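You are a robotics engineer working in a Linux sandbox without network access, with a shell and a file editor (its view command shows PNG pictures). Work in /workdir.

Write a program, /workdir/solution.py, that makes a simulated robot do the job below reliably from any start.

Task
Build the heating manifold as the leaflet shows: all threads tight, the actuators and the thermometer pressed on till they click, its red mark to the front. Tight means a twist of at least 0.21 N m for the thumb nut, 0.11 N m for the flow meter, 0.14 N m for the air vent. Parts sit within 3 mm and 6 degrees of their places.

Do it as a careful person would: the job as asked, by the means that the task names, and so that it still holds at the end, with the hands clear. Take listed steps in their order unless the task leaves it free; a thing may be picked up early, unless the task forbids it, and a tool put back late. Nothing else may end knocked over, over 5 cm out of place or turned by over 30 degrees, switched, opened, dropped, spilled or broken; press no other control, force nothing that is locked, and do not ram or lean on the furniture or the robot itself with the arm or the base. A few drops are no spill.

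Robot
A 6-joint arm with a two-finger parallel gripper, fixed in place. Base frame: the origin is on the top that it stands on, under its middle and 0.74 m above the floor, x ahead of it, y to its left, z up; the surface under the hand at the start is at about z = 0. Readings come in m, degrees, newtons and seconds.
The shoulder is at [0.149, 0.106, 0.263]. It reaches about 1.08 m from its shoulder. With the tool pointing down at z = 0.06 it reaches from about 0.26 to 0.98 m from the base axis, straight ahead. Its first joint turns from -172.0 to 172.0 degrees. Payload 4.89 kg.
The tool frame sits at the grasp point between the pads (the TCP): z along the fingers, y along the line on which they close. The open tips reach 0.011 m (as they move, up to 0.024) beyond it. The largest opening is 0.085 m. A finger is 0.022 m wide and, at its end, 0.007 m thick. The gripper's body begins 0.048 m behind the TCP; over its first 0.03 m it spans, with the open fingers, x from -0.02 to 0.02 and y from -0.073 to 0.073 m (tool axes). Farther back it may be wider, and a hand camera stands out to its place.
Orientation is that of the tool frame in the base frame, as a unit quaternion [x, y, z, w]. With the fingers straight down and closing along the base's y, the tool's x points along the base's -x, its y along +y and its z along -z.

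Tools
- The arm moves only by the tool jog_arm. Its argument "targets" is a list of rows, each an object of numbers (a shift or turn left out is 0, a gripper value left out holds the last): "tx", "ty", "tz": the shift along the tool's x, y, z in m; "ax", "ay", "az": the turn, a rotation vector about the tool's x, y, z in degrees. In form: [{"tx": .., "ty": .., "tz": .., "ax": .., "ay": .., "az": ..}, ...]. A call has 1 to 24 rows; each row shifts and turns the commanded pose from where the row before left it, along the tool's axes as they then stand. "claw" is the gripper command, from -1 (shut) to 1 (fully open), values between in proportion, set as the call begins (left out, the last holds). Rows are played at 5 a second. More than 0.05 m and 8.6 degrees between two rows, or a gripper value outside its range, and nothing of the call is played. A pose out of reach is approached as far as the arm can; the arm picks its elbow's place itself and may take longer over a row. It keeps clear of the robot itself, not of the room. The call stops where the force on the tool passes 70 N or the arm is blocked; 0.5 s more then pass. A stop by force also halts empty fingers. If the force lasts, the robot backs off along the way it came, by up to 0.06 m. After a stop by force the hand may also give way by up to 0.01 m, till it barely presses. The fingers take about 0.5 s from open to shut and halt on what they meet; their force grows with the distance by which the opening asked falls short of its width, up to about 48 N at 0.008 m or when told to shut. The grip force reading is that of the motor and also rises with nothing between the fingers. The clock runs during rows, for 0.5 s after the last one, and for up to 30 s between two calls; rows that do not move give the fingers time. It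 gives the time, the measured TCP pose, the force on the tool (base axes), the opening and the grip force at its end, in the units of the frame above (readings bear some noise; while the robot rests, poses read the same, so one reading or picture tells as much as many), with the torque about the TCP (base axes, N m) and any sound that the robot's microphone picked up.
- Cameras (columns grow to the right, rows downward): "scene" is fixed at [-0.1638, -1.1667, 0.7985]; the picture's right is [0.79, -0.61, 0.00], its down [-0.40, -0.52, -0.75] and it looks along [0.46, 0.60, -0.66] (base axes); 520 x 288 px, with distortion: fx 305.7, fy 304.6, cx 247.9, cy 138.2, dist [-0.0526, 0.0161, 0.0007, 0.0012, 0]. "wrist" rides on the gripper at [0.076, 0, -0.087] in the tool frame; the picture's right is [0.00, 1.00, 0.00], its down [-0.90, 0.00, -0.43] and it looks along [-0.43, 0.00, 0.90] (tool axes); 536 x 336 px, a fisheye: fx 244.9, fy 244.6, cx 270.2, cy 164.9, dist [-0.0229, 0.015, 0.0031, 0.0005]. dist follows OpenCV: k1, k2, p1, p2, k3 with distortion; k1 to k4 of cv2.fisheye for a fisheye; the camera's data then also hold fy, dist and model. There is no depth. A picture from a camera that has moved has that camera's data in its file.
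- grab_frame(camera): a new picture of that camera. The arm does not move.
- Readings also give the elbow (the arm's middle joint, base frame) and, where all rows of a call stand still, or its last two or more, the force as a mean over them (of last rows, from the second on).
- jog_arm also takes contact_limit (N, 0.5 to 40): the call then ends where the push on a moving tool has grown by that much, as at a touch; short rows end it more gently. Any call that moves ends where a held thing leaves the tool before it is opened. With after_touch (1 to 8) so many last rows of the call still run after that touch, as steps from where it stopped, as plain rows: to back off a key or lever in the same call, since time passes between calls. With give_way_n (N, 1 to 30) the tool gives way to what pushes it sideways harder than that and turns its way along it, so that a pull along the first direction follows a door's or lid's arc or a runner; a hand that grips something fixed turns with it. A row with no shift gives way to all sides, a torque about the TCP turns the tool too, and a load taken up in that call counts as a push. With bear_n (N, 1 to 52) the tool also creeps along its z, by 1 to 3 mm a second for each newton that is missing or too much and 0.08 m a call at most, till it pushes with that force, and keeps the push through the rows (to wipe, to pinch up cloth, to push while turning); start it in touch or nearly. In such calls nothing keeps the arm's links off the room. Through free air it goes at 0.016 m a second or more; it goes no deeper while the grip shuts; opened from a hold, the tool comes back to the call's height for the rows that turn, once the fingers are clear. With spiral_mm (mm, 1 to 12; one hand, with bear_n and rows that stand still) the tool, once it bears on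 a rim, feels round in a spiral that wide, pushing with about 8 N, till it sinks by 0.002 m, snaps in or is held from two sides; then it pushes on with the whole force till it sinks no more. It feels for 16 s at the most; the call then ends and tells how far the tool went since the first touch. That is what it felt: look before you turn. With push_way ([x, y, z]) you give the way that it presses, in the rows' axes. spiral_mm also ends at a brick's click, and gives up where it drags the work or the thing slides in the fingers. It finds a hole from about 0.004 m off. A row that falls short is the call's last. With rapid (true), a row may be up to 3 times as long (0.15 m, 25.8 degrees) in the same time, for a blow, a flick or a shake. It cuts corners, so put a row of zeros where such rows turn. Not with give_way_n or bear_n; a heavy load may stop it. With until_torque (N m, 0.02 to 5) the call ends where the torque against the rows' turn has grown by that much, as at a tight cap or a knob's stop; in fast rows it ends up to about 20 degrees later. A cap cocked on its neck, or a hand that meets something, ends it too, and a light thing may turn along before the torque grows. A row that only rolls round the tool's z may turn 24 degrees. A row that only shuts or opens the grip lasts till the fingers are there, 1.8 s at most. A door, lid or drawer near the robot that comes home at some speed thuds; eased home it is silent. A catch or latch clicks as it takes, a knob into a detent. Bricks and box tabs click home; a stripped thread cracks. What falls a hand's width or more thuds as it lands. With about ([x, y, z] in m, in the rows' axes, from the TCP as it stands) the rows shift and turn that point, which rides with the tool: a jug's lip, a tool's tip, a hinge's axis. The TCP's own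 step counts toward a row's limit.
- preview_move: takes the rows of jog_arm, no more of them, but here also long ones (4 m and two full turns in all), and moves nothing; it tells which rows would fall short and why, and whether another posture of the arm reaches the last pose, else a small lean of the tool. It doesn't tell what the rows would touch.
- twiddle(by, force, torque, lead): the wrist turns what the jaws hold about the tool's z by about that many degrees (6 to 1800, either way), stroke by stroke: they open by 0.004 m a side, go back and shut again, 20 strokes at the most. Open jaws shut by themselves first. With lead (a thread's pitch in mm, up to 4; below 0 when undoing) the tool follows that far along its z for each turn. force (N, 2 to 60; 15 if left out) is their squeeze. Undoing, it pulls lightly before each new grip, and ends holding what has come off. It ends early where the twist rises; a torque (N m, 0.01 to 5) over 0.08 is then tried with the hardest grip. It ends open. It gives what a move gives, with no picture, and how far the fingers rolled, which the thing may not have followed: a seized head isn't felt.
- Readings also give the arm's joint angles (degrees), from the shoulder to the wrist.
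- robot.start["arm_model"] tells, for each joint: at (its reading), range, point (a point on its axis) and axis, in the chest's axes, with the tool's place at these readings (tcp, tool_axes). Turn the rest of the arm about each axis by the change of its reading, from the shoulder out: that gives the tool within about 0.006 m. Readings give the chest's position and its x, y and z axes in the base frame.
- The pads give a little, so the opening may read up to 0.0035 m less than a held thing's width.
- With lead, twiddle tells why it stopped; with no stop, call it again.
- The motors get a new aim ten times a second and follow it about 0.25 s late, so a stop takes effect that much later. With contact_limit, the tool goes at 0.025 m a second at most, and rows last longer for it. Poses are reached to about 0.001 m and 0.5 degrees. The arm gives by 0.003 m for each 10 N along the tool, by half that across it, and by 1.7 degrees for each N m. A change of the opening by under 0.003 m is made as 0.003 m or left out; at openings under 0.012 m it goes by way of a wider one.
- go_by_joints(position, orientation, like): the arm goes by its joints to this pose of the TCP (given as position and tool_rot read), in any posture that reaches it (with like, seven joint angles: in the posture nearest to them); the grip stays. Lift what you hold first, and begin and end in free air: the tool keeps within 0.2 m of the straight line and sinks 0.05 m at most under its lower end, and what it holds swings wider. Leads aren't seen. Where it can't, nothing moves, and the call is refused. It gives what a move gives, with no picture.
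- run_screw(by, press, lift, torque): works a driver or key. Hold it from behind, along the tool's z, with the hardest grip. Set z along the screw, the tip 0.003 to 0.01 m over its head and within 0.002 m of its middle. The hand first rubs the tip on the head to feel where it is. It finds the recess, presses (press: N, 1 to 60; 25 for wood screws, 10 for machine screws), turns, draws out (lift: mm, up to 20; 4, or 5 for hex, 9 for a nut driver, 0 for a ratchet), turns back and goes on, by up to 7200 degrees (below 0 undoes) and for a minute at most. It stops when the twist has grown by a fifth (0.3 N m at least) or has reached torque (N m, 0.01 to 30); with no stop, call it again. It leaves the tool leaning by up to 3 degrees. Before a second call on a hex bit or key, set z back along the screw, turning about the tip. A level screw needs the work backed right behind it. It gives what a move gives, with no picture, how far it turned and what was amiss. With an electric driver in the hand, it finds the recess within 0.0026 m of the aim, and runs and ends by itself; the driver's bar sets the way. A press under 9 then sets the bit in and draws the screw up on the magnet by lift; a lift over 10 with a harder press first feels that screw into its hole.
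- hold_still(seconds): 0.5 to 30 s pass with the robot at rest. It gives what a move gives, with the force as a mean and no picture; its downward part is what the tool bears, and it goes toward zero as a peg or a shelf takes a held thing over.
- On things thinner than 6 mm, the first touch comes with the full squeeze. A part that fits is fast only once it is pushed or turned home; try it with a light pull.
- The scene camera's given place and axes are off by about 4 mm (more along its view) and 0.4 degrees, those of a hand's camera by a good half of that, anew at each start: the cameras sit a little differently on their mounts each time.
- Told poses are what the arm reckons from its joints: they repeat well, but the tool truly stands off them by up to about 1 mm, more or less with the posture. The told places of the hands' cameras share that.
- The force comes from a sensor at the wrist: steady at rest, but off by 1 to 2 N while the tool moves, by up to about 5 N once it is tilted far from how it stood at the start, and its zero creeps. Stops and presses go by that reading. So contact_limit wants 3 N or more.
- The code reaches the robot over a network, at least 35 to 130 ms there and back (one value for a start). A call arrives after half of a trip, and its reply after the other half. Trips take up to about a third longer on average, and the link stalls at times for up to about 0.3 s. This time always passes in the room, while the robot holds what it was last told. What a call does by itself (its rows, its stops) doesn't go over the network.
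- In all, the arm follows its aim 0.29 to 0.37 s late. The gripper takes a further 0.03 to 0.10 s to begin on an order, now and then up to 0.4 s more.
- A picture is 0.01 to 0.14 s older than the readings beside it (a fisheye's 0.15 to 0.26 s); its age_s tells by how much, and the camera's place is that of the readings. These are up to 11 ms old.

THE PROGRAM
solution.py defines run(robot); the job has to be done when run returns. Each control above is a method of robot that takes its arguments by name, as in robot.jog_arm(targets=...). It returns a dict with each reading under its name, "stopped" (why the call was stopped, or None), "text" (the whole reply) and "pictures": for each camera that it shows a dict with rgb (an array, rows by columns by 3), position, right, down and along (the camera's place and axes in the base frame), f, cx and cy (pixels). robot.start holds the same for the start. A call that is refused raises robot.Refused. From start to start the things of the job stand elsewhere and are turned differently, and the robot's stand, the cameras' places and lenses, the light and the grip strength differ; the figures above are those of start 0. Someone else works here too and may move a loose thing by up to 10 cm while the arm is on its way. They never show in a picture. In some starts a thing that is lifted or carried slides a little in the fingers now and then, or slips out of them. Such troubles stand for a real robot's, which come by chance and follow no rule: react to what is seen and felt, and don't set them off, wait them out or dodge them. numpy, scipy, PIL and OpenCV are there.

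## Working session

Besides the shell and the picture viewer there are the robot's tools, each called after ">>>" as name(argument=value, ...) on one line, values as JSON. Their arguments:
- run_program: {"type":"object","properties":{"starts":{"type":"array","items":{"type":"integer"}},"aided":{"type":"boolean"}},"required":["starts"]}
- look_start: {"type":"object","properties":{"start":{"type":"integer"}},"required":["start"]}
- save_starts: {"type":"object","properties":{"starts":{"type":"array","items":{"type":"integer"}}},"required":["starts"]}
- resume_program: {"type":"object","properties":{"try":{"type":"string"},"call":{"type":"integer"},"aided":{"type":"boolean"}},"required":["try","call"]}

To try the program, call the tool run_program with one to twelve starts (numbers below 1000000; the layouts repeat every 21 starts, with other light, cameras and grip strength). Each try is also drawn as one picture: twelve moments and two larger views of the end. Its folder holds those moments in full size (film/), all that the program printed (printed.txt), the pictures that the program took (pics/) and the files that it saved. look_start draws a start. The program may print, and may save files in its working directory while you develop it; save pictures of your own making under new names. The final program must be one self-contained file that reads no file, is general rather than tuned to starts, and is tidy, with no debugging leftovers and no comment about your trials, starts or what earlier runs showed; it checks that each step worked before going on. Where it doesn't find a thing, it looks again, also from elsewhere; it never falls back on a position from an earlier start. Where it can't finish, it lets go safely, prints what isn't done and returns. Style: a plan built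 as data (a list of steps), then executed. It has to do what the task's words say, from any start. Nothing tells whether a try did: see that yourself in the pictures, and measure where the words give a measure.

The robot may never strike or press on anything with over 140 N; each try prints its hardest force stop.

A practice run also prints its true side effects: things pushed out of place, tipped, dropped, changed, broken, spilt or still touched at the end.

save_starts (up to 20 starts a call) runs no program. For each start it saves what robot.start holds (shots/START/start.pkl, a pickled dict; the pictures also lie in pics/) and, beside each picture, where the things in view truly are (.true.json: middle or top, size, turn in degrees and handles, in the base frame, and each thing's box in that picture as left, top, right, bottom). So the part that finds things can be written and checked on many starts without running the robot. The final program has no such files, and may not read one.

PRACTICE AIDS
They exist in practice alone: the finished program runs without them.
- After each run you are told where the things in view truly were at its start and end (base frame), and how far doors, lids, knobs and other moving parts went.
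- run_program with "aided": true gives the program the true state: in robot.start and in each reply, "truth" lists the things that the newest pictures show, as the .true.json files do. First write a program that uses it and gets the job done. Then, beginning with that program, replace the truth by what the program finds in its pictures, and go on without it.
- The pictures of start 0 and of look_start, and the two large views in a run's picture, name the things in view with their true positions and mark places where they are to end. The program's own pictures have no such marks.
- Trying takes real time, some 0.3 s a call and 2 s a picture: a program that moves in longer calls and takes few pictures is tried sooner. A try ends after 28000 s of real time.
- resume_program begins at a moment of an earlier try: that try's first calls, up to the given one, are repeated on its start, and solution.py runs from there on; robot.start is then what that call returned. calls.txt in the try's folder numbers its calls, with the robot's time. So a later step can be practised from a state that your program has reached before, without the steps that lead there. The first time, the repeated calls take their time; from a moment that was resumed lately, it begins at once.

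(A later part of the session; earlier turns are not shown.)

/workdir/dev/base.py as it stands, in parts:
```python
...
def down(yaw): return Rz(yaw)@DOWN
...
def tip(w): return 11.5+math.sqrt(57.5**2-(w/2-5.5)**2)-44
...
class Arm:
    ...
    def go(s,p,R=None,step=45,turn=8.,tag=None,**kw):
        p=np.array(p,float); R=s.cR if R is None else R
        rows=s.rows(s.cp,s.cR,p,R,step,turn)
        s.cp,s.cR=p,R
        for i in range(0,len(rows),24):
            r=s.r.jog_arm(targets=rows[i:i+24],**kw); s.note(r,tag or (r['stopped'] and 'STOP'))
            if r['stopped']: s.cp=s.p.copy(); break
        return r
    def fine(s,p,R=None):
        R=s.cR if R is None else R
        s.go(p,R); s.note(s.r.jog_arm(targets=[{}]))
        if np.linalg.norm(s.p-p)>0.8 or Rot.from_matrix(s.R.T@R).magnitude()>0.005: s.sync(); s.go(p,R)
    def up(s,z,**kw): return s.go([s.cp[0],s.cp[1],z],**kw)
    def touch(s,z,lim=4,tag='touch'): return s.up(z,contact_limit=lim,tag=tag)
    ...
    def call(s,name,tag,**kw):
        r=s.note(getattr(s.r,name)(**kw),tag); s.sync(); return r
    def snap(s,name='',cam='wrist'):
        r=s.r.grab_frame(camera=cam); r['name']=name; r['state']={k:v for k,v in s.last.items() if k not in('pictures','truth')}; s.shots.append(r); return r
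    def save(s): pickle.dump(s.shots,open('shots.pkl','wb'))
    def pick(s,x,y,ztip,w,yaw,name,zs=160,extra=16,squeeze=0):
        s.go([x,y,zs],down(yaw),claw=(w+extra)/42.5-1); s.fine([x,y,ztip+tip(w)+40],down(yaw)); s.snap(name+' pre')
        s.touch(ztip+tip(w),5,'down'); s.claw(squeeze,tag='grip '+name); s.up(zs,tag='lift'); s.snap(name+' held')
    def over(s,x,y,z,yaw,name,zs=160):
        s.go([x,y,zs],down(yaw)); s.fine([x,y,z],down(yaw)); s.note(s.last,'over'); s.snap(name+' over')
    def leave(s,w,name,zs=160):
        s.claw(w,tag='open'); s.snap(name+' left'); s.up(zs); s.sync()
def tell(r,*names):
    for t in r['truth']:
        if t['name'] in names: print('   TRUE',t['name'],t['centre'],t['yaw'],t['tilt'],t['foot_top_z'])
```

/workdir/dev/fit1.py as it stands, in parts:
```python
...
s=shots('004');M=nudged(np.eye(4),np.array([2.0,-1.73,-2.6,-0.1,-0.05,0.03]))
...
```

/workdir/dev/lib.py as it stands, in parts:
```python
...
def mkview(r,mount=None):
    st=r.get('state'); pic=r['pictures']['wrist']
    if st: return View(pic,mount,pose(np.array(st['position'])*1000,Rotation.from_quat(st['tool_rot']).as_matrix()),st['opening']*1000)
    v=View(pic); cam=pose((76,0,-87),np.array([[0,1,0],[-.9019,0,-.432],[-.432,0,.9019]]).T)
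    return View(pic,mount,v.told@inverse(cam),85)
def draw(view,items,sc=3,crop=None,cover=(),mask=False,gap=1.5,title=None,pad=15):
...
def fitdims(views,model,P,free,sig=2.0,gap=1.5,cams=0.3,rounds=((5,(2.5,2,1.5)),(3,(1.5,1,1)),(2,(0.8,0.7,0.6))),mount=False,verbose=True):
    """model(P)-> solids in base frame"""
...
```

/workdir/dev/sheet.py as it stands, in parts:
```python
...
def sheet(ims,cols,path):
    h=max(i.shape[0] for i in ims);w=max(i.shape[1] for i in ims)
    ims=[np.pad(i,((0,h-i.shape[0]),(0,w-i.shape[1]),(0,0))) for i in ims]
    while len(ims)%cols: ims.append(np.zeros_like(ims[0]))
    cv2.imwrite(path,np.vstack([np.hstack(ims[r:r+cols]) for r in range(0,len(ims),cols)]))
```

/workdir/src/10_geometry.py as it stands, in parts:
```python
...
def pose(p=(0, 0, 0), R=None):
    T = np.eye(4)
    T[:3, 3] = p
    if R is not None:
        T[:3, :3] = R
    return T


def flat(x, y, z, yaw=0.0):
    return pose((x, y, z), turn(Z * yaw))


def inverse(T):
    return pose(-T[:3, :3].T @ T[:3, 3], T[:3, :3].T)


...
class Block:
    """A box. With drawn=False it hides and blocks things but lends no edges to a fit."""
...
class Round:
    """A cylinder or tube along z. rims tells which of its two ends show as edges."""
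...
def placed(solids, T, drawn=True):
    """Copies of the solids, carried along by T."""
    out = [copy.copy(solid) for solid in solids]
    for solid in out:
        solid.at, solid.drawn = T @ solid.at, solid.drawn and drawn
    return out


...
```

View /workdir/v/m0.png

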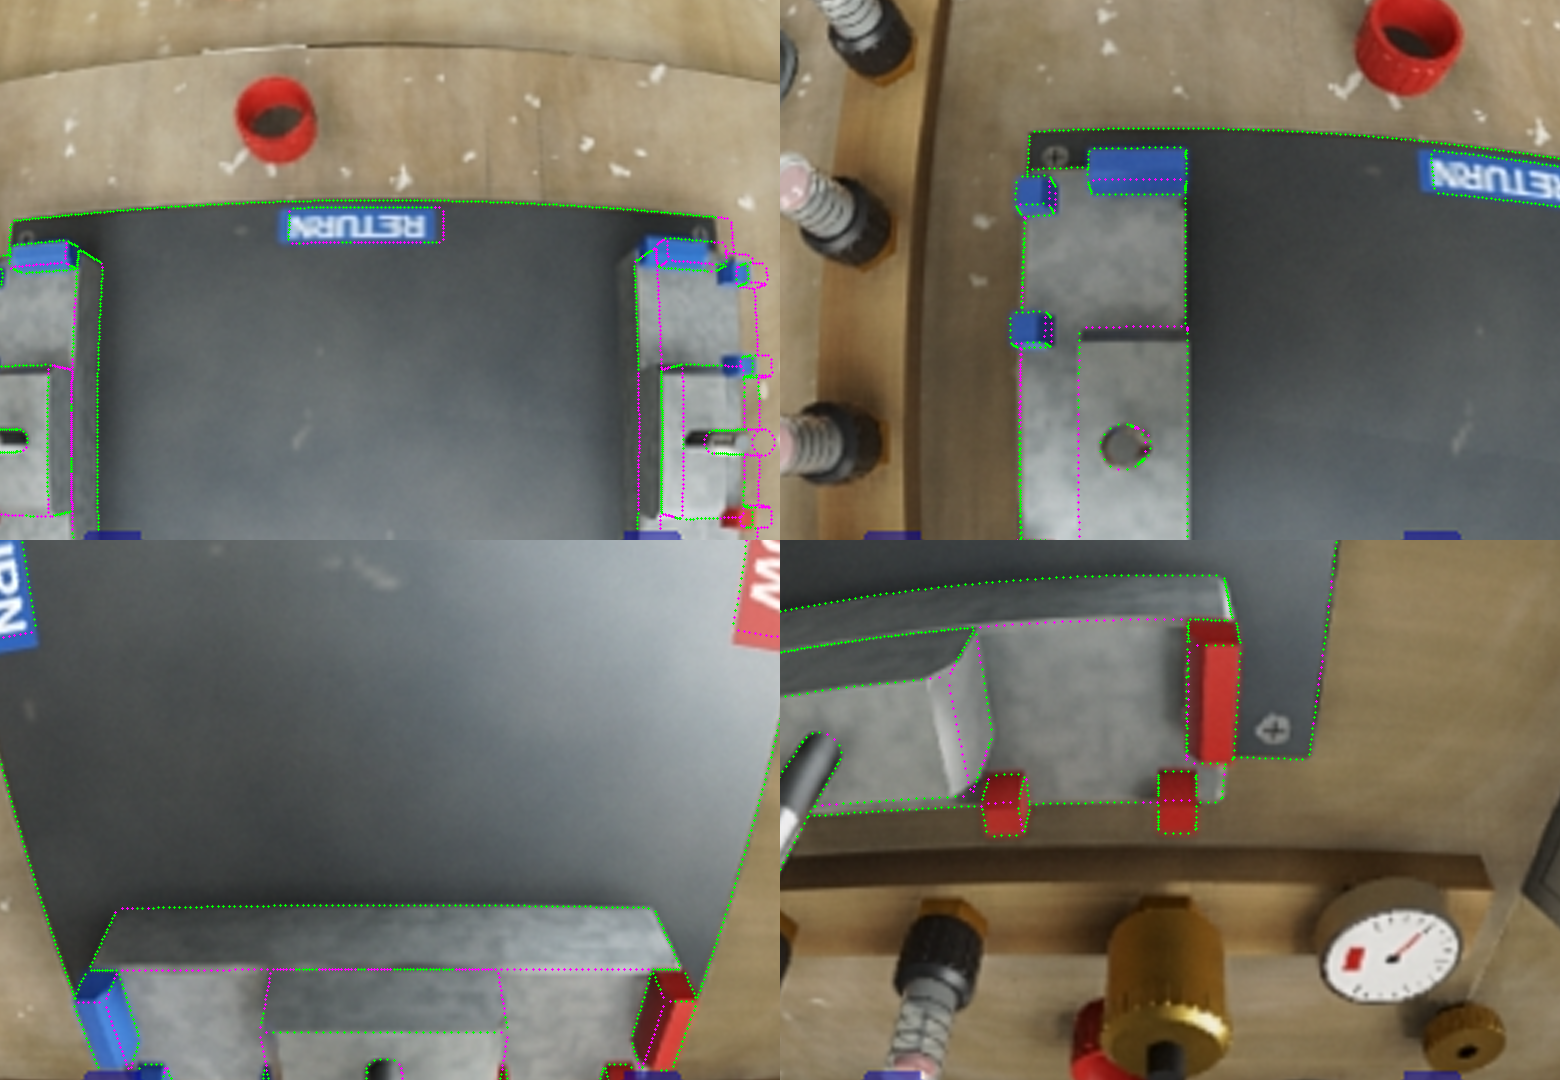

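```bash
cd /workdir/dev; sed -i 's/^P=dict.*/P=dict(x=320,y=-520,yaw=0,px=95,py=150,l0=77,l1=92,ly=31,bx=72,by0=104,by1=145,bz=42,cx=26,cy1=128,cz=62,sr=4,sz=97,sy=116,o0=64,o1=72,oz=52.5,e0=24,e1=31.5,e2=58.5,e3=66,ey0=137,ey1=145.5,ez=51)/; /^sheet/d' fit1.py; cat >> fit1.py <<'EOF'
V=[mkview(s[i],inverse(V[0].told)@V[0].T) for i in (0,1,2,4,5,6)]
def bars(P):
    out=[]
    for y,kind in ((P['y0'],0),(P['y1'],1)):
        w=P['w'];S=[Block((-w,w),(-P['L'],P['L']),(P['z0'],P['z1']))]
        for e in (-1,1): S+=[Block((-w-.01,w+.01),(e*P['b0'],e*P['b1']),(P['z0'],P['z1']+.01)),Block((e*(w+.02),e*(w+.02)),(-P['sl'],P['sl']),(P['s0'],P['s1']))]
        for k in range(4):
            at=pose((0,P['p0']-k*P['pitch'],0))
            if kind==0 and k==0: S+=[Round(P['wr'],(P['z1'],P['wz']),bore=P['wb'],at=at)]
            elif kind==0: S+=[Round(P['mr'],(P['z1'],P['mz']),bore=P['mb'],at=at)]
            elif k==0: S+=[Round(P['ar'],(P['z1'],P['az']),bore=P['ab'],at=at)]
            else: S+=[Round(P['vr'],(P['z1'],P['vz']),at=at),Round(P['vr2'],(P['vz'],P['vz2']),rims=(0,1),at=at)]
        out+=placed(S,flat(P['x'],y,0,90))
    return out
P=dict(x=326.5,y0=-275,y1=-195,w=18,L=135,z0=36,z1=70,b0=98.7,b1=102,sl=87,s0=49,s1=57,p0=75,pitch=50,wr=9,wz=87,wb=5.5,mr=11,mz=81,mb=8.5,ar=11,az=81,ab=8.5,vr=15,vz=77,vr2=12.5,vz2=80)
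for i in range(2): P=fitdims(V,bars,P,list(P))
sheet([draw(V[i],[(bars(P),np.eye(4))],crop=(20,220,140,400)) for i in (0,1,2,3)],2,'../v/m0.png')
EOF
python3 fit1.py
```

```text
{'x': 319.93, 'y': -520.68, 'yaw': -0.05, 'px': 94.22, 'py': 149.81, 'l0': 76.8, 'l1': 91.26, 'ly': 30.05, 'bx': 71.6, 'by0': 103.29, 'by1': 144.58, 'bz': 41.41, 'cx': 26.07, 'cy1': 127.16, 'cz': 61.55, 'sr': 3.86, 'sz': 96.75, 'sy': 115.09, 'o0': 63.85, 'o1': 72.23, 'oz': 52.63, 'e0': 24.04, 'e1': 31.39, 'e2': 58.54, 'e3': 65.9, 'ey0': 136.51, 'ey1': 145.0, 'ez': 50.99}
{'x': 319.92, 'y': -520.69, 'yaw': -0.05, 'px': 94.22, 'py': 149.83, 'l0': 76.81, 'l1': 91.26, 'ly': 30.04, 'bx': 71.62, 'by0': 103.28, 'by1': 144.57, 'bz': 41.43, 'cx': 26.07, 'cy1': 127.17, 'cz': 61.53, 'sr': 3.86, 'sz': 96.7, 'sy': 115.11, 'o0': 63.84, 'o1': 72.23, 'oz': 52.64, 'e0': 24.04, 'e1': 31.38, 'e2': 58.54, 'e3': 65.92, 'ey0': 136.37, 'ey1': 145.03, 'ez': 50.94}
[ 1.67 -1.55 -2.46] [-0.06  0.08  0.04]
[ 1.3  -1.89 -2.44] [-0.06  0.08  0.04]
[ 1.01 -1.7  -2.34] [-0.06  0.08  0.04]
{'x': 327.43, 'y0': -274.82, 'y1': -195.3, 'w': 18.15, 'L': 134.26, 'z0': 37.76, 'z1': 68.84, 'b0': 97.98, 'b1': 99.76, 'sl': 85.34, 's0': 49.19, 's1': 56.82, 'p0': 75.24, 'pitch': 50.08, 'wr': 8.84, 'wz': 86.72, 'wb': 5.97, 'mr': 9.34, 'mz': 81.67, 'mb': 9.16, 'ar': 10.72, 'az': 81.43, 'ab': 9.14, 'vr': 13.71, 'vz': 79.26, 'vr2': 14.54, 'vz2': 80.07}
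{'x': 328.21, 'y0': -274.85, 'y1': -195.39, 'w': 18.1, 'L': 134.07, 'z0': 37.83, 'z1': 69.12, 'b0': 99.08, 'b1': 99.09, 'sl': 86.07, 's0': 49.28, 's1': 56.91, 'p0': 76.02, 'pitch': 50.11, 'wr': 8.82, 'wz': 86.75, 'wb': 5.97, 'mr': 9.09, 'mz': 81.67, 'mb': 9.13, 'ar': 10.89, 'az': 81.45, 'ab': 9.02, 'vr': 13.55, 'vz': 79.26, 'vr2': 14.54, 'vz2': 80.16}
```

View /workdir/v/m0.png

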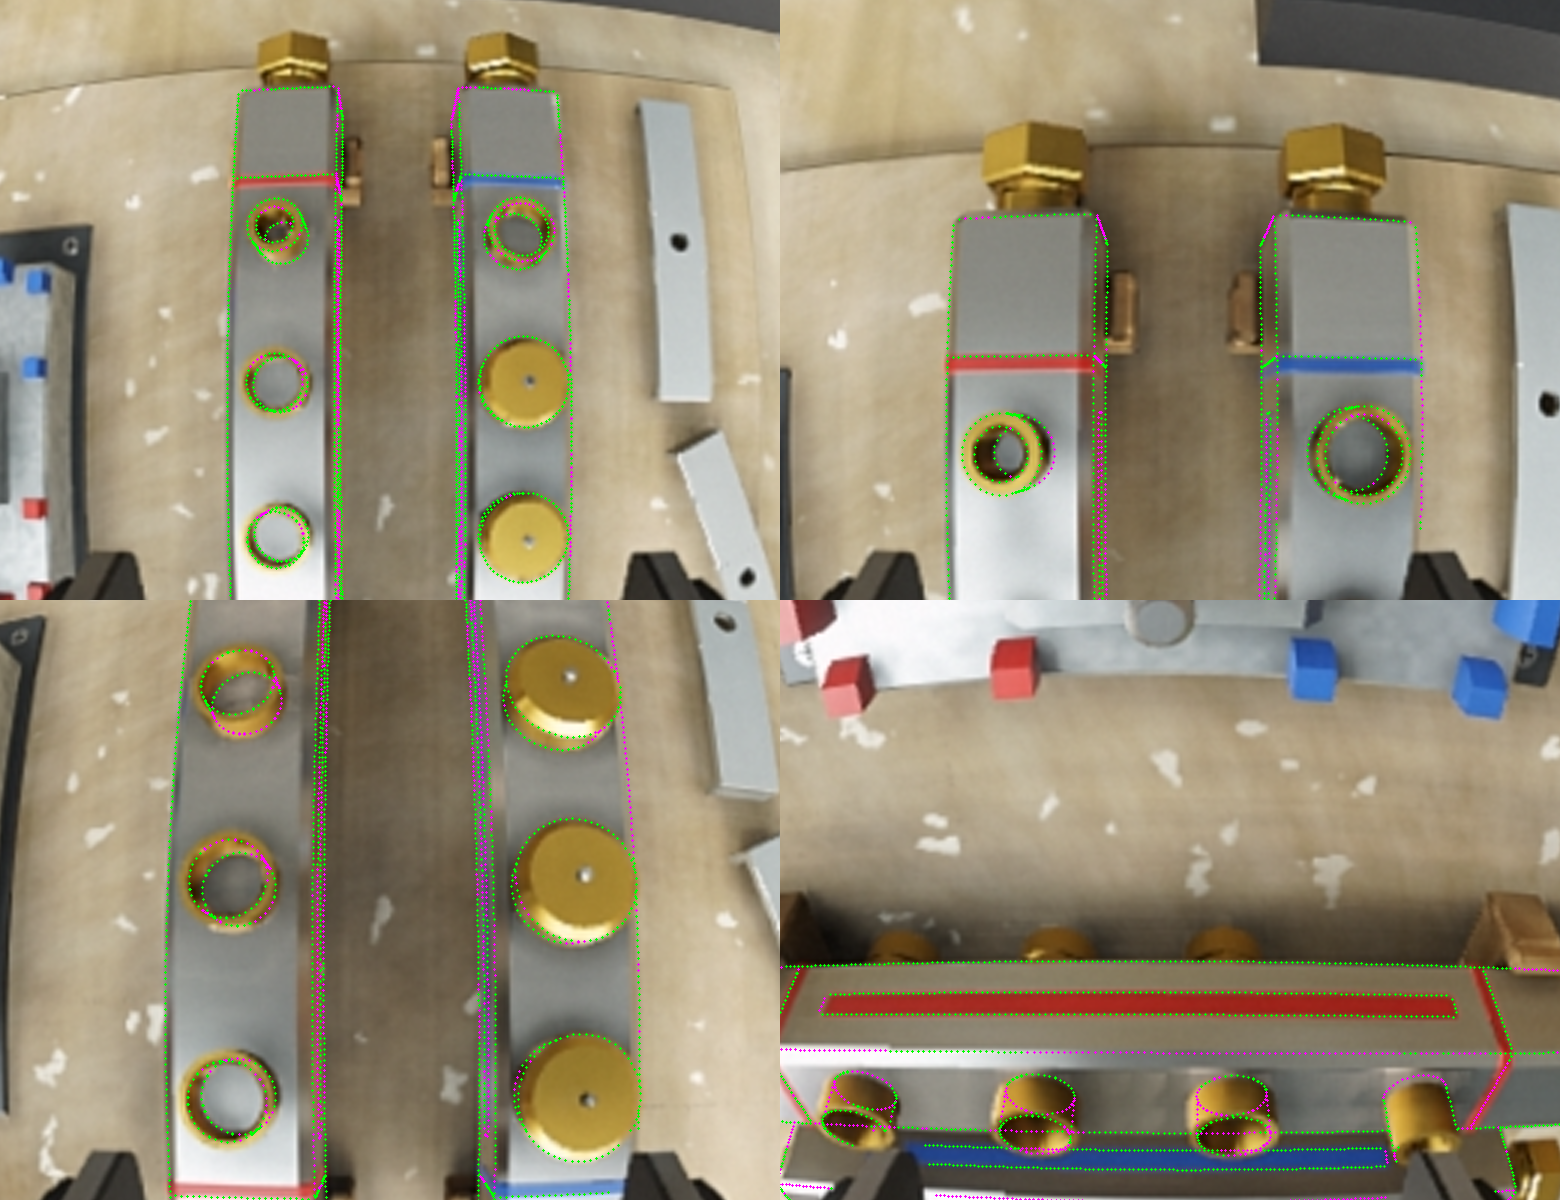

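```bash
cd /workdir; cat > dev/e4.py <<'EOF'
def run(robot):
    a=Arm(robot)
    for y,x,n in ((-275,365,'flow bar'),(-195,275,'return bar')):
        a.pick(327.5,y,48,36,0,n,zs=190); a.over(x,-520,48+6+tip(36)+25,-90,n,zs=190); a.touch(48+6+tip(36)-3,6); a.leave(50,n); tell(a.snap(n),n)
    for (x,y,yaw,zt,ys,dx) in ((282,-115,0,14,-405,45),(382,-81,26,13.5,-635,0)):
        n='clamp strap'
        a.pick(x,y,zt,24,yaw,n); a.over(320+dx,ys,102+tip(24),0,n); a.touch(65+tip(24),5); a.leave(40,n); tell(a.snap(n),n)
    n='thumb nut'
    a.pick(487,-779,18,30,-90,n); a.over(320,-405,110+tip(30),-90,n); a.touch(80+tip(30),4); a.snap('nut on')
    a.call('jog_arm','spiral',targets=[{}]*3,bear_n=10,spiral_mm=3); tell(a.snap('nut sp'),n)
    a.call('twiddle','tw',by=360,force=15,torque=0.26,lead=1.25); tell(a.snap('nut 1'),n)
    a.call('twiddle','tw',by=720,force=15,torque=0.26,lead=1.25); tell(a.snap('nut 2'),n)
    a.save()
EOF
cat dev/base.py dev/e4.py > solution.py
```

```text
(no output)
```

>>> run_program(starts=[0], aided=true)

```text
start 0: the program ran to its end; ended at 183 s after 96 calls; force stops 0; side effects: none; picture: runs/007_start0/film.png
truly, at the start (base frame, m): flow bar middle [0.318, -0.275, 0.052], turned 0.0 degrees; return bar middle [0.318, -0.195, 0.051], turned 0.0 degrees; clamp strap middle [0.237, -0.115, 0.019], turned -90.0 degrees; clamp strap middle [0.382, -0.081, 0.013], turned -64.0 degrees; lock ring middle [0.193, -0.552, 0.023], turned 102.0 degrees; adapter ring middle [0.19, -0.779, 0.018], turned -78.0 degrees; lock ring middle [0.097, -0.58, 0.011], turned -179.0 degrees; adapter ring middle [0.325, -0.863, 0.018], turned -94.0 degrees; lock ring middle [0.363, -0.782, 0.023], turned 124.0 degrees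; adapter ring middle [0.436, -0.843, 0.018], turned -141.0 degrees; thumb nut middle [0.501, -0.904, 0.01], turned -91.0 degrees; thumb nut middle [0.487, -0.779, 0.02], turned 124.0 degrees; flow meter middle [0.2, -0.715, 0.05], turned -90.0 degrees; valve actuator middle [0.214, -0.907, 0.038], turned -12.0 degrees; flow meter middle [0.26, -0.715, 0.05], turned -90.0 degrees; valve actuator middle [0.313, -0.928, 0.038], turned -128.0 degrees
truly, at the end (base frame, m): flow bar middle [0.365, -0.511, 0.058], turned -90.0 degrees; return bar middle [0.275, -0.51, 0.057], turned -90.0 degrees; clamp strap middle [0.237, -0.115, 0.019], turned -90.0 degrees; clamp strap middle [0.32, -0.635, 0.076], turned -90.0 degrees; lock ring middle [0.193, -0.552, 0.023], turned 102.0 degrees; adapter ring middle [0.19, -0.779, 0.018], turned -78.0 degrees; lock ring middle [0.097, -0.58, 0.011], turned -179.0 degrees; adapter ring middle [0.325, -0.863, 0.018], turned -94.0 degrees; lock ring middle [0.363, -0.782, 0.023], turned 124.0 degrees; adapter ring middle [0.436, -0.843, 0.018], turned -141.0 degrees; thumb nut middle [0.501, -0.904, 0.01], turned -91.0 degrees; thumb nut middle [0.32, -0.405, 0.094], turned 111.0 degrees; flow meter middle [0.2, -0.715, 0.05], turned -90.0 degrees; valve actuator middle [0.214, -0.907, 0.038], turned -12.0 degrees; flow meter middle [0.26, -0.715, 0.05], turned -90.0 degrees; valve actuator middle [0.313, -0.928, 0.038], turned -128.0 degrees
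.02, 0.02] w 0.0 33.4 t 59.5 | stopped in row 1: touch
open [ 365.  -404.7  102.2] yaw 0 F [-0.1, 1.92, 0.26] M [0.02, -0.02, 0.02] w 39.6 0.0 t 61.4 | 
   TRUE clamp strap [0.237, -0.115, 0.019] -90.0 0 [0.012, 0.025]
   TRUE clamp strap [0.382, -0.081, 0.013] -64.0 6 [0.0, 0.027]
down [382.5 -81.   37.6] yaw 26 F [0.2, -0.5, 0.1] M [0.06, 0.04, 0.01] w 39.9 0.1 t 69.0 | 
grip clamp strap [382.4 -80.9  37.6] yaw 26 F [0.1, -0.1, 0.5] M [0.03, 0.03, 0.01] w 24.0 47.5 t 70.5 | 
lift [381.5 -80.3 160.1] yaw 26 F [-0.4, 0.0, -2.0] M [0.0, -0.05, 0.0] w 24.0 47.6 t 71.7 | 
over [ 319.8 -635.1  126.5] yaw -0 F [0.4, 0.3, -1.3] M [-0.04, 0.06, 0.01] w 24.0 47.8 t 77.5 | 
touch [ 319.8 -635.8  100.1] yaw -0 F [-0.7, -0.1, 0.1] M [-0.03, 0.02, 0.03] w 24.0 47.4 t 79.7 | stopped in row 1: touch
open [ 319.9 -635.8  100.1] yaw -0 F [-0.38, 0.1, -0.12] M [-0.02, -0.04, 0.01] w 40.5 0.0 t 81.1 | 
   TRUE clamp strap [0.237, -0.115, 0.019] -90.0 0 [0.012, 0.025]
   TRUE clamp strap [0.32, -0.635, 0.076] -90.0 0 [0.069, 0.082]
down [ 486.9 -778.6   41.6] yaw -90 F [-0.2, 0.0, -0.2] M [0.0, -0.02, 0.02] w 46.4 0.0 t 90.5 | 
grip thumb nut [ 486.9 -778.6   41.8] yaw -90 F [-0.07, 0.15, -0.08] M [-0.02, 0.01, 0.02] w 28.7 47.3 t 92.0 | 
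lift [ 487.  -778.7  159.8] yaw -90 F [0.3, -0.3, -0.8] M [0.03, 0.05, -0.01] w 28.7 47.3 t 93.2 | 
over [ 319.8 -405.   134.2] yaw -90 F [0.05, -0.31, -0.57] M [0.04, 0.0, 0.02] w 28.7 47.9 t 97.6 | 
touch [ 320.1 -404.9  118.7] yaw -90 F [0.1, -0.2, 0.2] M [-0.05, -0.03, 0.04] w 28.7 47.0 t 99.2 | stopped in row 1: touch
spiral [ 320.1 -405.9  118.3] yaw -91 F [-0.58, 1.56, 7.27] M [-0.02, 0.01, -0.01] w 27.2 42.1 t 104.3 | the tool went since the first touch: [0.0002, -0.0011, -0.0004] ; stopped in row 3: it sank and bears again, or is held from two sides; the commanded pose is now the measured one
   TRUE thumb nut [0.501, -0.904, 0.01] -91.0 18 [-0.002, 0.023]
   TRUE thumb nut [0.32, -0.405, 0.097] 111.0 0 [0.089, 0.105]
tw [ 320.3 -406.   117.2] yaw -91 F [0.19, -0.14, -0.46] M [0.02, 0.06, 0.0] w 41.7 0.0 t 132.9 | fingers rolled: 360.0 ; strokes: 4
   TRUE thumb nut [0.501, -0.904, 0.01] -91.0 18 [-0.002, 0.023]
   TRUE thumb nut [0.32, -0.405, 0.096] 111.0 0 [0.088, 0.104]
tw [ 320.3 -406.   114.1] yaw -91 F [0.24, -0.56, -0.66] M [0.09, 0.04, 0.01] w 41.7 0.0 t 182.7 | fingers rolled: 720.0 ; strokes: 6
   TRUE thumb nut [0.501, -0.904, 0.01] -91.0 18 [-0.002, 0.023]
   TRUE thumb nut [0.32, -0.405, 0.094] 111.0 0 [0.086, 0.102]
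```

```bash
cd /workdir; cat runs/007_start0/printed.txt | grep -v '^lift\|^open\|^down' | head -14; tail -8 runs/007_start0/calls.txt
```

```text
grip flow bar [ 328.1 -275.    71.6] yaw 0 F [-0.16, 0.19, 0.42] M [-0.06, 0.25, 0.05] w 36.0 47.7 t 8.3 | 
over [ 364.8 -521.   102.4] yaw -90 F [-0.2, 0.2, -6.4] M [-0.04, -0.02, 0.0] w 36.0 47.5 t 15.6 | 
touch [ 364.5 -520.8   78. ] yaw -90 F [-0.1, -0.1, -5.7] M [-0.01, -0.05, 0.03] w 36.0 47.2 t 17.7 | stopped in row 1: touch
   TRUE flow bar [0.365, -0.51, 0.058] -90.0 0 [0.023, 0.093]
grip return bar [ 327.6 -194.7   71.5] yaw 0 F [-0.21, 0.55, 0.56] M [0.05, -0.36, 0.17] w 36.0 47.0 t 30.0 | 
over [ 275.1 -520.5  102.9] yaw -90 F [-0.4, 0.0, -6.2] M [-0.03, -0.04, 0.01] w 36.0 47.9 t 37.1 | 
touch [ 274.9 -520.7   77.8] yaw -90 F [-0.4, -0.4, -6.1] M [0.02, -0.05, 0.01] w 36.0 47.7 t 39.2 | stopped in row 1: touch
   TRUE return bar [0.275, -0.51, 0.057] -90.0 0 [0.023, 0.09]
grip clamp strap [ 283.6 -114.4  124.4] yaw -0 F [0.39, -0.17, -0.79] M [-0.01, 0.07, 0.0] w 0.0 33.4 t 49.8 | 
over [ 364.9 -405.8  126.3] yaw 0 F [0.1, -0.1, 0.0] M [0.0, 0.02, 0.01] w 0.0 33.8 t 57.6 | 
touch [ 364.7 -405.7  102.6] yaw 0 F [0.2, 0.1, 0.2] M [-0.03, 0.02, 0.02] w 0.0 33.4 t 59.5 | stopped in row 1: touch
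   TRUE clamp strap [0.237, -0.115, 0.019] -90.0 0 [0.012, 0.025]
   TRUE clamp strap [0.382, -0.081, 0.013] -64.0 6 [0.0, 0.027]
grip clamp strap [382.4 -80.9  37.6] yaw 26 F [0.1, -0.1, 0.5] M [0.03, 0.03, 0.01] w 24.0 47.5 t 70.5 | 
89 99.2 s jog_arm
90 99.3 s grab_frame
91 104.3 s jog_arm
92 104.4 s grab_frame
93 132.9 s twiddle
94 132.9 s grab_frame
95 182.7 s twiddle
96 182.7 s grab_frame
```

```bash
cd /workdir; cat > dev/e5.py <<'EOF'
def run(robot):
    a=Arm(robot)
    for y,x,n in ((-275,365,'flow bar'),(-195,275,'return bar')):
        a.pick(327.5,y,48,36,0,n,zs=190); a.over(x,-520,48+6+tip(36)+25,-90,n,zs=190); a.touch(48+6+tip(36)-3,6); a.leave(50,n)
    for (x,y,yaw,zt,ys,dx) in ((382,-81,26,13.5,-635,0),):
        n='clamp strap'
        a.pick(x,y,zt,24,yaw,n); a.over(320+dx,ys,102+tip(24),0,n); a.touch(65+tip(24),5); a.leave(40,n)
    print('MARK')
    n='thumb nut'
    a.pick(487,-779,18,30,-90,n); a.over(320,-635,110+tip(30),-90,n); a.touch(80+tip(30),4); a.snap('nut on')
    a.call('twiddle','tw',by=1800,force=15,torque=0.26,lead=1.25); tell(a.snap('nut 1'),n)
    a.call('twiddle','tw',by=720,force=15,torque=0.26,lead=1.25); tell(a.snap('nut 2'),n)
    a.up(190)
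    n='flow meter'
    a.pick(200,-715,40,22,-90,n,zs=190); a.over(365,-595,88+21+8+tip(22),-90,n,zs=190); a.touch(80+21+tip(22),4); tell(a.snap('meter on'),n)
    a.call('jog_arm','bear',targets=[{}]*3,bear_n=5); tell(a.snap('meter sp'),n)
    a.call('twiddle','tw',by=360,force=15,torque=0.14,lead=1.5); tell(a.snap('meter 1'),n)
    a.call('twiddle','tw',by=1080,force=15,torque=0.14,lead=1.5); tell(a.snap('meter 2'),n)
    a.up(190)
    n='air vent'
    a.pick(380,-715,50,30,-90,n,zs=200); a.over(275,-445,88+31+8+tip(30),-90,n,zs=200); a.touch(80+31+tip(30),4); tell(a.snap('vent on'),n)
    a.call('jog_arm','bear',targets=[{}]*3,bear_n=5); a.snap('vent sp')
    a.call('twiddle','tw',by=1800,force=15,torque=0.18,lead=1.5); tell(a.snap('vent 1'),n)
    a.up(200)
    a.save()
EOF
cat dev/base.py dev/e5.py > solution.py
```

```text
(no output)
```

>>> run_program(starts=[0], aided=true)

```text
start 0: the program ran to its end; ended at 377 s after 115 calls; force stops 0; side effects: none; picture: runs/008_start0/film.png
truly, at the start (base frame, m): flow bar middle [0.318, -0.275, 0.052], turned 0.0 degrees; return bar middle [0.318, -0.195, 0.051], turned 0.0 degrees; clamp strap middle [0.237, -0.115, 0.019], turned -90.0 degrees; clamp strap middle [0.382, -0.081, 0.013], turned -64.0 degrees; lock ring middle [0.193, -0.552, 0.023], turned 102.0 degrees; adapter ring middle [0.19, -0.779, 0.018], turned -78.0 degrees; lock ring middle [0.097, -0.58, 0.011], turned -179.0 degrees; adapter ring middle [0.325, -0.863, 0.018], turned -94.0 degrees; lock ring middle [0.363, -0.782, 0.023], turned 124.0 degrees; adapter ring middle [0.436, -0.843, 0.018], turned -141.0 degrees; thumb nut middle [0.501, -0.904, 0.01], turned -91.0 degrees; thumb nut middle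 [0.487, -0.779, 0.02], turned 124.0 degrees; flow meter middle [0.2, -0.715, 0.05], turned -90.0 degrees; valve actuator middle [0.214, -0.907, 0.038], turned -12.0 degrees; flow meter middle [0.26, -0.715, 0.05], turned -90.0 degrees; valve actuator middle [0.313, -0.928, 0.038], turned -128.0 degrees
truly, at the end (base frame, m): flow bar middle [0.365, -0.511, 0.058], turned -90.0 degrees; return bar middle [0.275, -0.51, 0.057], turned -90.0 degrees; clamp strap middle [0.237, -0.115, 0.019], turned -90.0 degrees; clamp strap middle [0.32, -0.635, 0.076], turned -91.0 degrees; lock ring middle [0.193, -0.552, 0.023], turned 102.0 degrees; adapter ring middle [0.19, -0.779, 0.018], turned -78.0 degrees; lock ring middle [0.097, -0.58, 0.011], turned -179.0 degrees; adapter ring middle [0.325, -0.863, 0.018], turned -94.0 degrees; lock ring middle [0.363, -0.782, 0.023], turned 124.0 degrees; adapter ring middle [0.436, -0.843, 0.018], turned -141.0 degrees; thumb nut middle [0.501, -0.904, 0.01], turned -91.0 degrees; thumb nut middle [0.32, -0.635, 0.091], turned 152.0 degrees; flow meter middle [0.365, -0.595, 0.111], turned -80.0 degrees; valve actuator middle [0.214, -0.907, 0.038], turned -12.0 degrees; flow meter middle [0.26, -0.715, 0.05], turned -90.0 degrees; valve actuator middle [0.313, -0.928, 0.038], turned -128.0 degrees
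19.7 -635.2  112.5] yaw 130 F [0.08, -0.37, -0.62] M [0.07, 0.0, 0.0] w 41.7 0.1 t 193.9 | fingers rolled: 720.0 ; strokes: 5
   TRUE thumb nut [0.501, -0.904, 0.01] -91.0 18 [-0.002, 0.023]
   TRUE thumb nut [0.32, -0.635, 0.091] 152.0 0 [0.083, 0.099]
down [ 199.6 -714.6   64.9] yaw -90 F [0.3, -0.8, -0.4] M [0.1, 0.04, 0.01] w 38.4 0.1 t 203.5 | 
grip flow meter [ 199.6 -714.6   65.2] yaw -90 F [0.44, -0.57, 0.0] M [0.07, 0.06, 0.0] w 21.3 48.2 t 205.1 | 
lift [ 199.4 -714.4  190.3] yaw -90 F [0.4, -0.8, -1.1] M [0.12, 0.06, 0.0] w 21.3 48.3 t 206.4 | 
over [ 364.4 -595.   141.5] yaw -90 F [0.15, -0.6, -0.64] M [0.1, 0.03, 0.0] w 21.3 47.7 t 210.0 | 
touch [ 364.6 -595.2  131.7] yaw -90 F [0.8, -0.5, -0.3] M [0.06, 0.11, 0.01] w 21.3 47.9 t 211.4 | stopped in row 1: touch
   TRUE flow meter [0.365, -0.595, 0.117] -91.0 0 [0.086, 0.148]
   TRUE flow meter [0.26, -0.715, 0.05] -90.0 0 [0.019, 0.081]
bear [ 364.6 -595.2  131.7] yaw -90 F [0.06, 1.26, 4.78] M [0.11, 0.11, 0.01] w 21.3 47.5 t 212.7 | 
   TRUE flow meter [0.365, -0.595, 0.117] -91.0 0 [0.086, 0.148]
   TRUE flow meter [0.26, -0.715, 0.05] -90.0 0 [0.019, 0.081]
tw [ 364.8 -596.1  130.1] yaw -90 F [0.5, -0.74, -0.72] M [0.12, 0.07, 0.0] w 31.6 0.0 t 240.2 | fingers rolled: 360.0 ; strokes: 4
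   TRUE flow meter [0.365, -0.595, 0.115] -90.0 0 [0.084, 0.146]
   TRUE flow meter [0.26, -0.715, 0.05] -90.0 0 [0.019, 0.081]
tw [ 364.7 -596.1  127.6] yaw -82 F [0.44, -0.71, -0.87] M [0.11, 0.07, -0.01] w 31.6 0.1 t 296.2 | fingers rolled: 703.0 ; strokes: 7 ; stopped: the twist at the wrist rose to the torque asked for
   TRUE flow meter [0.365, -0.595, 0.111] -80.0 0 [0.08, 0.142]
   TRUE flow meter [0.26, -0.715, 0.05] -90.0 0 [0.019, 0.081]
down [ 380.8 -715.6   73.9] yaw -90 F [0.7, -1.2, -0.6] M [0.17, 0.09, 0.01] w 46.4 0.1 t 302.8 | 
grip air vent [ 380.7 -715.6   74.1] yaw -90 F [0.46, -0.83, -0.7] M [0.12, 0.11, 0.0] w 29.9 47.7 t 304.3 | 
lift [ 380.4 -714.9  200.5] yaw -90 F [1.0, -1.3, -2.0] M [0.18, 0.13, -0.02] w 29.9 47.2 t 305.5 | 
over [ 274.7 -445.1  150.9] yaw -90 F [0.72, -0.99, -1.72] M [0.13, 0.08, 0.0] w 29.9 47.4 t 309.7 | 
touch [ 274.8 -445.1  140.2] yaw -90 F [0.1, -0.3, -0.5] M [0.1, 0.02, 0.01] w 29.9 48.1 t 311.1 | stopped in row 1: touch
bear [ 274.8 -445.1  140.2] yaw -90 F [-0.11, 0.53, 3.34] M [0.13, 0.03, 0.01] w 29.9 47.8 t 312.4 | 
tw [ 274.8 -445.   135.8] yaw 131 F [0.84, -1.35, -1.23] M [0.22, 0.1, -0.01] w 44.9 0.0 t 375.5 | fingers rolled: 1040.0 ; strokes: 7
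```

```bash
cd /workdir; sed -n '/MARK/,$p' runs/008_start0/printed.txt | grep -v '^lift\|^open\|^down\|0.501,\|0.26, -0.715' | head -18; tail -2 runs/008_start0/calls.txt
```

```text
MARK
grip thumb nut [ 487.1 -779.    42.4] yaw -90 F [0.0, -0.35, -0.43] M [0.06, 0.04, 0.01] w 28.7 48.1 t 73.5 | 
over [ 320.1 -635.1  134.4] yaw -90 F [0.0, -0.2, -1.6] M [0.02, -0.02, 0.01] w 28.7 48.4 t 79.1 | 
touch [ 320.  -635.   119.6] yaw -90 F [0.1, -0.2, 0.2] M [-0.01, 0.01, 0.03] w 28.7 47.2 t 80.7 | stopped in row 1: touch
tw [ 320.2 -635.6  115.5] yaw 130 F [0.17, -0.11, -0.35] M [0.03, 0.0, 0.0] w 43.5 0.2 t 143.7 | fingers rolled: 1040.0 ; strokes: 7
   TRUE thumb nut [0.32, -0.635, 0.094] 152.0 0 [0.086, 0.102]
tw [ 319.7 -635.2  112.5] yaw 130 F [0.08, -0.37, -0.62] M [0.07, 0.0, 0.0] w 41.7 0.1 t 193.9 | fingers rolled: 720.0 ; strokes: 5
   TRUE thumb nut [0.32, -0.635, 0.091] 152.0 0 [0.083, 0.099]
grip flow meter [ 199.6 -714.6   65.2] yaw -90 F [0.44, -0.57, 0.0] M [0.07, 0.06, 0.0] w 21.3 48.2 t 205.1 | 
over [ 364.4 -595.   141.5] yaw -90 F [0.15, -0.6, -0.64] M [0.1, 0.03, 0.0] w 21.3 47.7 t 210.0 | 
touch [ 364.6 -595.2  131.7] yaw -90 F [0.8, -0.5, -0.3] M [0.06, 0.11, 0.01] w 21.3 47.9 t 211.4 | stopped in row 1: touch
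   TRUE flow meter [0.365, -0.595, 0.117] -91.0 0 [0.086, 0.148]
bear [ 364.6 -595.2  131.7] yaw -90 F [0.06, 1.26, 4.78] M [0.11, 0.11, 0.01] w 21.3 47.5 t 212.7 | 
   TRUE flow meter [0.365, -0.595, 0.117] -91.0 0 [0.086, 0.148]
tw [ 364.8 -596.1  130.1] yaw -90 F [0.5, -0.74, -0.72] M [0.12, 0.07, 0.0] w 31.6 0.0 t 240.2 | fingers rolled: 360.0 ; strokes: 4
   TRUE flow meter [0.365, -0.595, 0.115] -90.0 0 [0.084, 0.146]
tw [ 364.7 -596.1  127.6] yaw -82 F [0.44, -0.71, -0.87] M [0.11, 0.07, -0.01] w 31.6 0.1 t 296.2 | fingers rolled: 703.0 ; strokes: 7 ; stopped: the twist at the wrist rose to the torque asked for
   TRUE flow meter [0.365, -0.595, 0.111] -80.0 0 [0.08, 0.142]
114 375.5 s grab_frame
115 376.6 s jog_arm
```

```bash
cd /workdir; cat > dev/e6.py <<'EOF'
def run(robot):
    a=Arm(robot)
    a.go([275,-445,200],down(-110)); a.fine([275,-445,135.8],down(-110))
    a.call('twiddle','vent',by=360,force=15,torque=0.2,lead=2); a.snap('vent 2'); a.up(200)
    n='thermometer'
    a.pick(440,-715,31,40,-90,n,zs=190); a.over(365,-445,93+18+12+tip(40),-90,n,zs=190); a.touch(85+tip(40),4); a.snap('thermo on')
    for f in (10,20,30,45): a.call('jog_arm','bear',targets=[{}]*5,bear_n=f)
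    a.snap('thermo in'); a.leave(56,n,190)
    n='adapter ring'
    a.pick(190,-779,13.5,43,-90,n,zs=190,squeeze=39); a.over(275,-595,97+tip(43),-90,n,zs=190); a.touch(70+tip(43),4); tell(a.snap('adapter on'),n); a.leave(56,n,200)
    n='valve actuator'
    a.go([230,-850,160],down(-90)); a.pick(214,-907,38,43,-90,n,zs=130); a.go([250,-780,200]); a.over(275,-595,97+26+tip(43),-90,n,zs=200); a.touch(90+tip(43),4); tell(a.snap('act on'),n)
    for f in (10,20,30,45): a.call('jog_arm','bear',targets=[{}]*5,bear_n=f)
    tell(a.snap('act in'),n); a.up(a.cp[2]+2,tag='pull');a.up(a.cp[2]+1,tag='pull'); a.leave(58,n,200); tell(a.snap('act'),n,'adapter ring')
    a.go([365,-595,200],down(-130),claw=-0.25); a.fine([365,-595,127.6],down(-130))
    for t in (0.17,0.22,0.28,0.35,0.45):
        a.call('twiddle','meter %.2f'%t,by=60,force=15,torque=t,lead=2); print([x['yaw'] for x in a.snap('t')['truth'] if x['centre'][2]>0.1 and x['name']=='flow meter'])
    a.up(200)
    n='lock ring'
    a.pick(193,-552,18,30,0,n,zs=190,squeeze=26); a.over(365,-595,152+tip(30),-90,n,zs=190); a.touch(75+tip(30),4); tell(a.snap('lock on'),n); a.leave(42,n,200); tell(a.snap('lock'),n)
    a.save()
EOF
cat dev/base.py dev/e6.py > solution.py
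```

```text
(no output)
```

>>> resume_program(try="runs/008_start0", call=115, aided=true)

```text
start 0: the program ran to its end; ended at 567 s after 112 calls; force stops 1, the hardest at 82 N; side effects: none; picture: runs/009_start0/film.png
truly, at the start (base frame, m): flow bar middle [0.318, -0.275, 0.052], turned 0.0 degrees; return bar middle [0.318, -0.195, 0.051], turned 0.0 degrees; clamp strap middle [0.237, -0.115, 0.019], turned -90.0 degrees; clamp strap middle [0.382, -0.081, 0.013], turned -64.0 degrees; lock ring middle [0.193, -0.552, 0.023], turned 102.0 degrees; adapter ring middle [0.19, -0.779, 0.018], turned -78.0 degrees; lock ring middle [0.097, -0.58, 0.011], turned -179.0 degrees; adapter ring middle [0.325, -0.863, 0.018], turned -94.0 degrees; lock ring middle [0.363, -0.782, 0.023], turned 124.0 degrees; adapter ring middle [0.436, -0.843, 0.018], turned -141.0 degrees; thumb nut middle [0.501, -0.904, 0.01], turned -91.0 degrees; thumb nut middle [0.487, -0.779, 0.02], turned 124.0 degrees; flow meter middle [0.2, -0.715, 0.05], turned -90.0 degrees; valve actuator middle [0.214, -0.907, 0.038], turned -12.0 degrees; flow meter middle [0.26, -0.715, 0.05], turned -90.0 degrees; valve actuator middle [0.313, -0.928, 0.038], turned -128.0 degrees
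truly, at the end (base frame, m): flow bar middle [0.365, -0.511, 0.058], turned -90.0 degrees; return bar middle [0.275, -0.511, 0.057], turned -90.0 degrees; clamp strap middle [0.237, -0.115, 0.019], turned -90.0 degrees; clamp strap middle [0.32, -0.635, 0.076], turned -90.0 degrees; lock ring middle [0.193, -0.552, 0.023], turned 102.0 degrees; adapter ring middle [0.191, -0.779, 0.018], turned -78.0 degrees; lock ring middle [0.097, -0.58, 0.011], turned -179.0 degrees; adapter ring middle [0.325, -0.863, 0.018], turned -94.0 degrees; lock ring middle [0.363, -0.782, 0.023], turned 124.0 degrees; adapter ring middle [0.436, -0.843, 0.018], turned -141.0 degrees; thumb nut middle [0.501, -0.904, 0.01], turned -91.0 degrees; thumb nut middle [0.32, -0.635, 0.091], turned 153.0 degrees; flow meter middle [0.365, -0.595, 0.111], turned -90.0 degrees; valve actuator middle [0.275, -0.596, 0.107], turned -12.0 degrees; flow meter middle [0.26, -0.715, 0.05], turned -90.0 degrees; valve actuator middle [0.313, -0.928, 0.038], turned -128.0 degrees
 492.4 | fingers rolled: 1.0 ; strokes: 2 ; stopped: the twist at the wrist rose to the torque asked for
[-86.0]
meter 0.22 [ 365.7 -595.5  127.8] yaw -145 F [0.59, -1.24, -0.59] M [0.16, 0.06, 0.0] w 31.6 0.1 t 504.3 | fingers rolled: 1.0 ; strokes: 2 ; stopped: the twist at the wrist rose to the torque asked for
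[-89.0]
meter 0.28 [ 365.7 -595.4  128. ] yaw -152 F [0.62, -1.33, -0.92] M [0.2, 0.05, -0.01] w 31.6 0.0 t 515.7 | fingers rolled: 1.0 ; strokes: 2 ; stopped: the twist at the wrist rose to the torque asked for
[-89.0]
meter 0.35 [ 366.1 -595.5  128.1] yaw -168 F [0.39, -1.27, -0.75] M [0.17, 0.03, 0.0] w 31.6 0.0 t 527.5 | fingers rolled: 6.0 ; strokes: 2 ; stopped: the twist at the wrist rose to the torque asked for
[-89.0]
meter 0.45 [ 366.2 -596.   128.2] yaw 166 F [0.35, -1.25, -1.17] M [0.16, 0.04, 0.0] w 31.6 0.2 t 540.7 | fingers rolled: 18.0 ; strokes: 2 ; stopped: the twist at the wrist rose to the torque asked for
[-90.0]
STOP [ 293.9 -584.8  136.1] yaw 105 F [1.6, -0.6, 1.6] M [0.18, 0.04, -0.01] w 55.9 0.1 t 545.6 | stops so far: 1, the hardest at 82 N ; stopped in row 3: the force on the tool passed its limit at 82 N (the readings are from after the stop); the commanded pose is now the measured one
down [ 293.5 -585.   135.8] yaw 104 F [2.4, -1.3, 1.6] M [0.19, 0.08, -0.02] w 56.4 0.0 t 548.4 | stops so far: 1, the hardest at 82 N ; stopped in row 1: touch
grip lock ring [ 292.7 -585.9  137.5] yaw 104 F [0.05, -1.09, 3.99] M [0.19, 0.05, 0.0] w 29.2 0.4 t 550.1 | stops so far: 1, the hardest at 82 N
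lift [ 294.8 -584.5  189.6] yaw 105 F [0.2, -1.0, -1.1] M [0.13, 0.02, -0.01] w 26.4 0.1 t 552.0 | stops so far: 1, the hardest at 82 N
over [ 365.2 -595.1  176.3] yaw -90 F [-0.2, -1.1, -0.2] M [0.14, -0.05, 0.0] w 26.4 0.1 t 560.3 | stops so far: 1, the hardest at 82 N
touch [ 365.2 -595.4  102.7] yaw -90 F [0.2, -0.5, 0.6] M [0.09, 0.05, 0.01] w 26.4 0.0 t 564.2 | stops so far: 1, the hardest at 82 N ; stopped in row 2: touch
   TRUE lock ring [0.193, -0.552, 0.023] 102.0 0 [0.012, 0.034]
   TRUE lock ring [0.097, -0.58, 0.011] -179.0 0 [0.0, 0.022]
   TRUE lock ring [0.363, -0.782, 0.023] 124.0 0 [0.012, 0.034]
open [ 365.2 -595.4  102.7] yaw -90 F [0.43, -0.76, -0.39] M [0.09, 0.06, 0.0] w 42.3 0.0 t 565.7 | stops so far: 1, the hardest at 82 N
   TRUE lock ring [0.193, -0.552, 0.023] 102.0 0 [0.012, 0.034]
   TRUE lock ring [0.097, -0.58, 0.011] -179.0 0 [0.0, 0.022]
   TRUE lock ring [0.363, -0.782, 0.023] 124.0 0 [0.012, 0.034]
```

```bash
cd /workdir; cat runs/009*/printed.txt | grep -v '^lift\|^open\|^down\|, -0.863,\|, -0.843,\|, -0.928,' | head -24 | cut -c1-190
```

```text
vent [ 275.  -445.2  135.7] yaw -85 F [0.73, -1.44, -0.8] M [0.19, 0.09, 0.01] w 44.9 0.2 t 396.3 | fingers rolled: 29.0 ; strokes: 2 ; stopped: the twist at the wrist rose to the torque ask
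grip thermometer [ 440.4 -714.3   54.4] yaw -90 F [0.58, -1.22, -0.39] M [0.16, 0.06, 0.02] w 39.9 48.2 t 406.4 | 
over [ 364.9 -445.   145.6] yaw -90 F [0.5, -1.5, -1.1] M [0.21, 0.08, 0.01] w 39.9 48.4 t 412.6 | 
touch [ 365.3 -444.7  131.2] yaw -90 F [-0.2, -1.1, -0.4] M [0.22, -0.04, -0.01] w 39.9 47.4 t 414.2 | stopped in row 1: touch
bear [ 365.3 -444.9  128.6] yaw -90 F [-0.38, 1.15, 7.82] M [0.28, 0.15, 0.0] w 39.9 48.2 t 415.9 | 
bear [ 365.3 -444.7  124.6] yaw -90 F [-1.49, 3.15, 14.92] M [0.39, 0.09, 0.0] w 39.9 48.1 t 417.6 | 
bear [ 365.5 -445.9  119.9] yaw -90 F [-2.15, 4.35, 22.39] M [0.2, 0.14, 0.01] w 39.9 47.7 t 419.2 | heard: snap
bear [ 365.3 -446.6  109.8] yaw -90 F [-2.36, 4.31, 31.16] M [0.27, 0.13, 0.02] w 39.6 48.1 t 420.9 | 
grip adapter ring [ 190.1 -779.2   38.3] yaw -90 F [0.27, -0.81, 3.44] M [0.16, 0.05, -0.01] w 38.8 0.0 t 437.8 | 
over [ 275.5 -595.   119.7] yaw -90 F [0.24, -1.31, -0.68] M [0.2, 0.03, 0.03] w 38.8 0.1 t 442.9 | 
touch [ 275.4 -594.9   92.8] yaw -90 F [0.2, -0.9, -0.6] M [0.13, 0.02, 0.02] w 38.8 0.0 t 444.6 | 
   TRUE adapter ring [0.191, -0.779, 0.018] -78.0 0 [0.012, 0.024]
grip valve actuator [ 213.7 -907.4   60.4] yaw -90 F [0.29, -1.25, 0.3] M [0.22, 0.06, 0.01] w 42.0 47.3 t 457.0 | 
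over [ 274.9 -595.   145.2] yaw -90 F [0.2, -1.2, -0.9] M [0.17, 0.01, 0.01] w 42.0 47.7 t 464.3 | 
touch [ 274.9 -595.2  130.5] yaw -90 F [0.4, -1.2, -0.1] M [0.18, 0.05, 0.01] w 42.0 47.4 t 466.0 | stopped in row 1: touch
   TRUE valve actuator [0.275, -0.595, 0.108] -12.0 0 [0.083, 0.134]
bear [ 275.  -595.4  130.4] yaw -90 F [-0.07, 1.22, 8.49] M [0.3, 0.06, 0.01] w 42.0 46.8 t 467.7 | 
bear [ 275.  -595.6  130.3] yaw -90 F [-0.55, 3.94, 17.61] M [0.42, 0.1, 0.01] w 42.0 47.4 t 469.3 | 
bear [ 274.9 -595.   129.4] yaw -90 F [-0.4, 6.68, 26.63] M [0.41, 0.12, 0.01] w 42.0 48.0 t 471.0 | heard: snap
bear [ 274.9 -596.3  126.5] yaw -90 F [-1.36, 10.05, 38.74] M [0.37, 0.09, -0.03] w 42.0 47.6 t 472.6 | 
   TRUE valve actuator [0.275, -0.595, 0.107] -12.0 0 [0.081, 0.132]
pull [ 275.  -596.3  126.4] yaw -90 F [-0.8, 5.4, 35.6] M [0.39, -0.03, 0.0] w 42.0 48.6 t 473.5 | 
pull [ 275.  -596.4  126.4] yaw -90 F [-1.0, 4.8, 33.2] M [0.37, -0.06, 0.0] w 42.0 47.5 t 474.4 | 
   TRUE adapter ring [0.191, -0.779, 0.018] -78.0 0 [0.012, 0.024]
```

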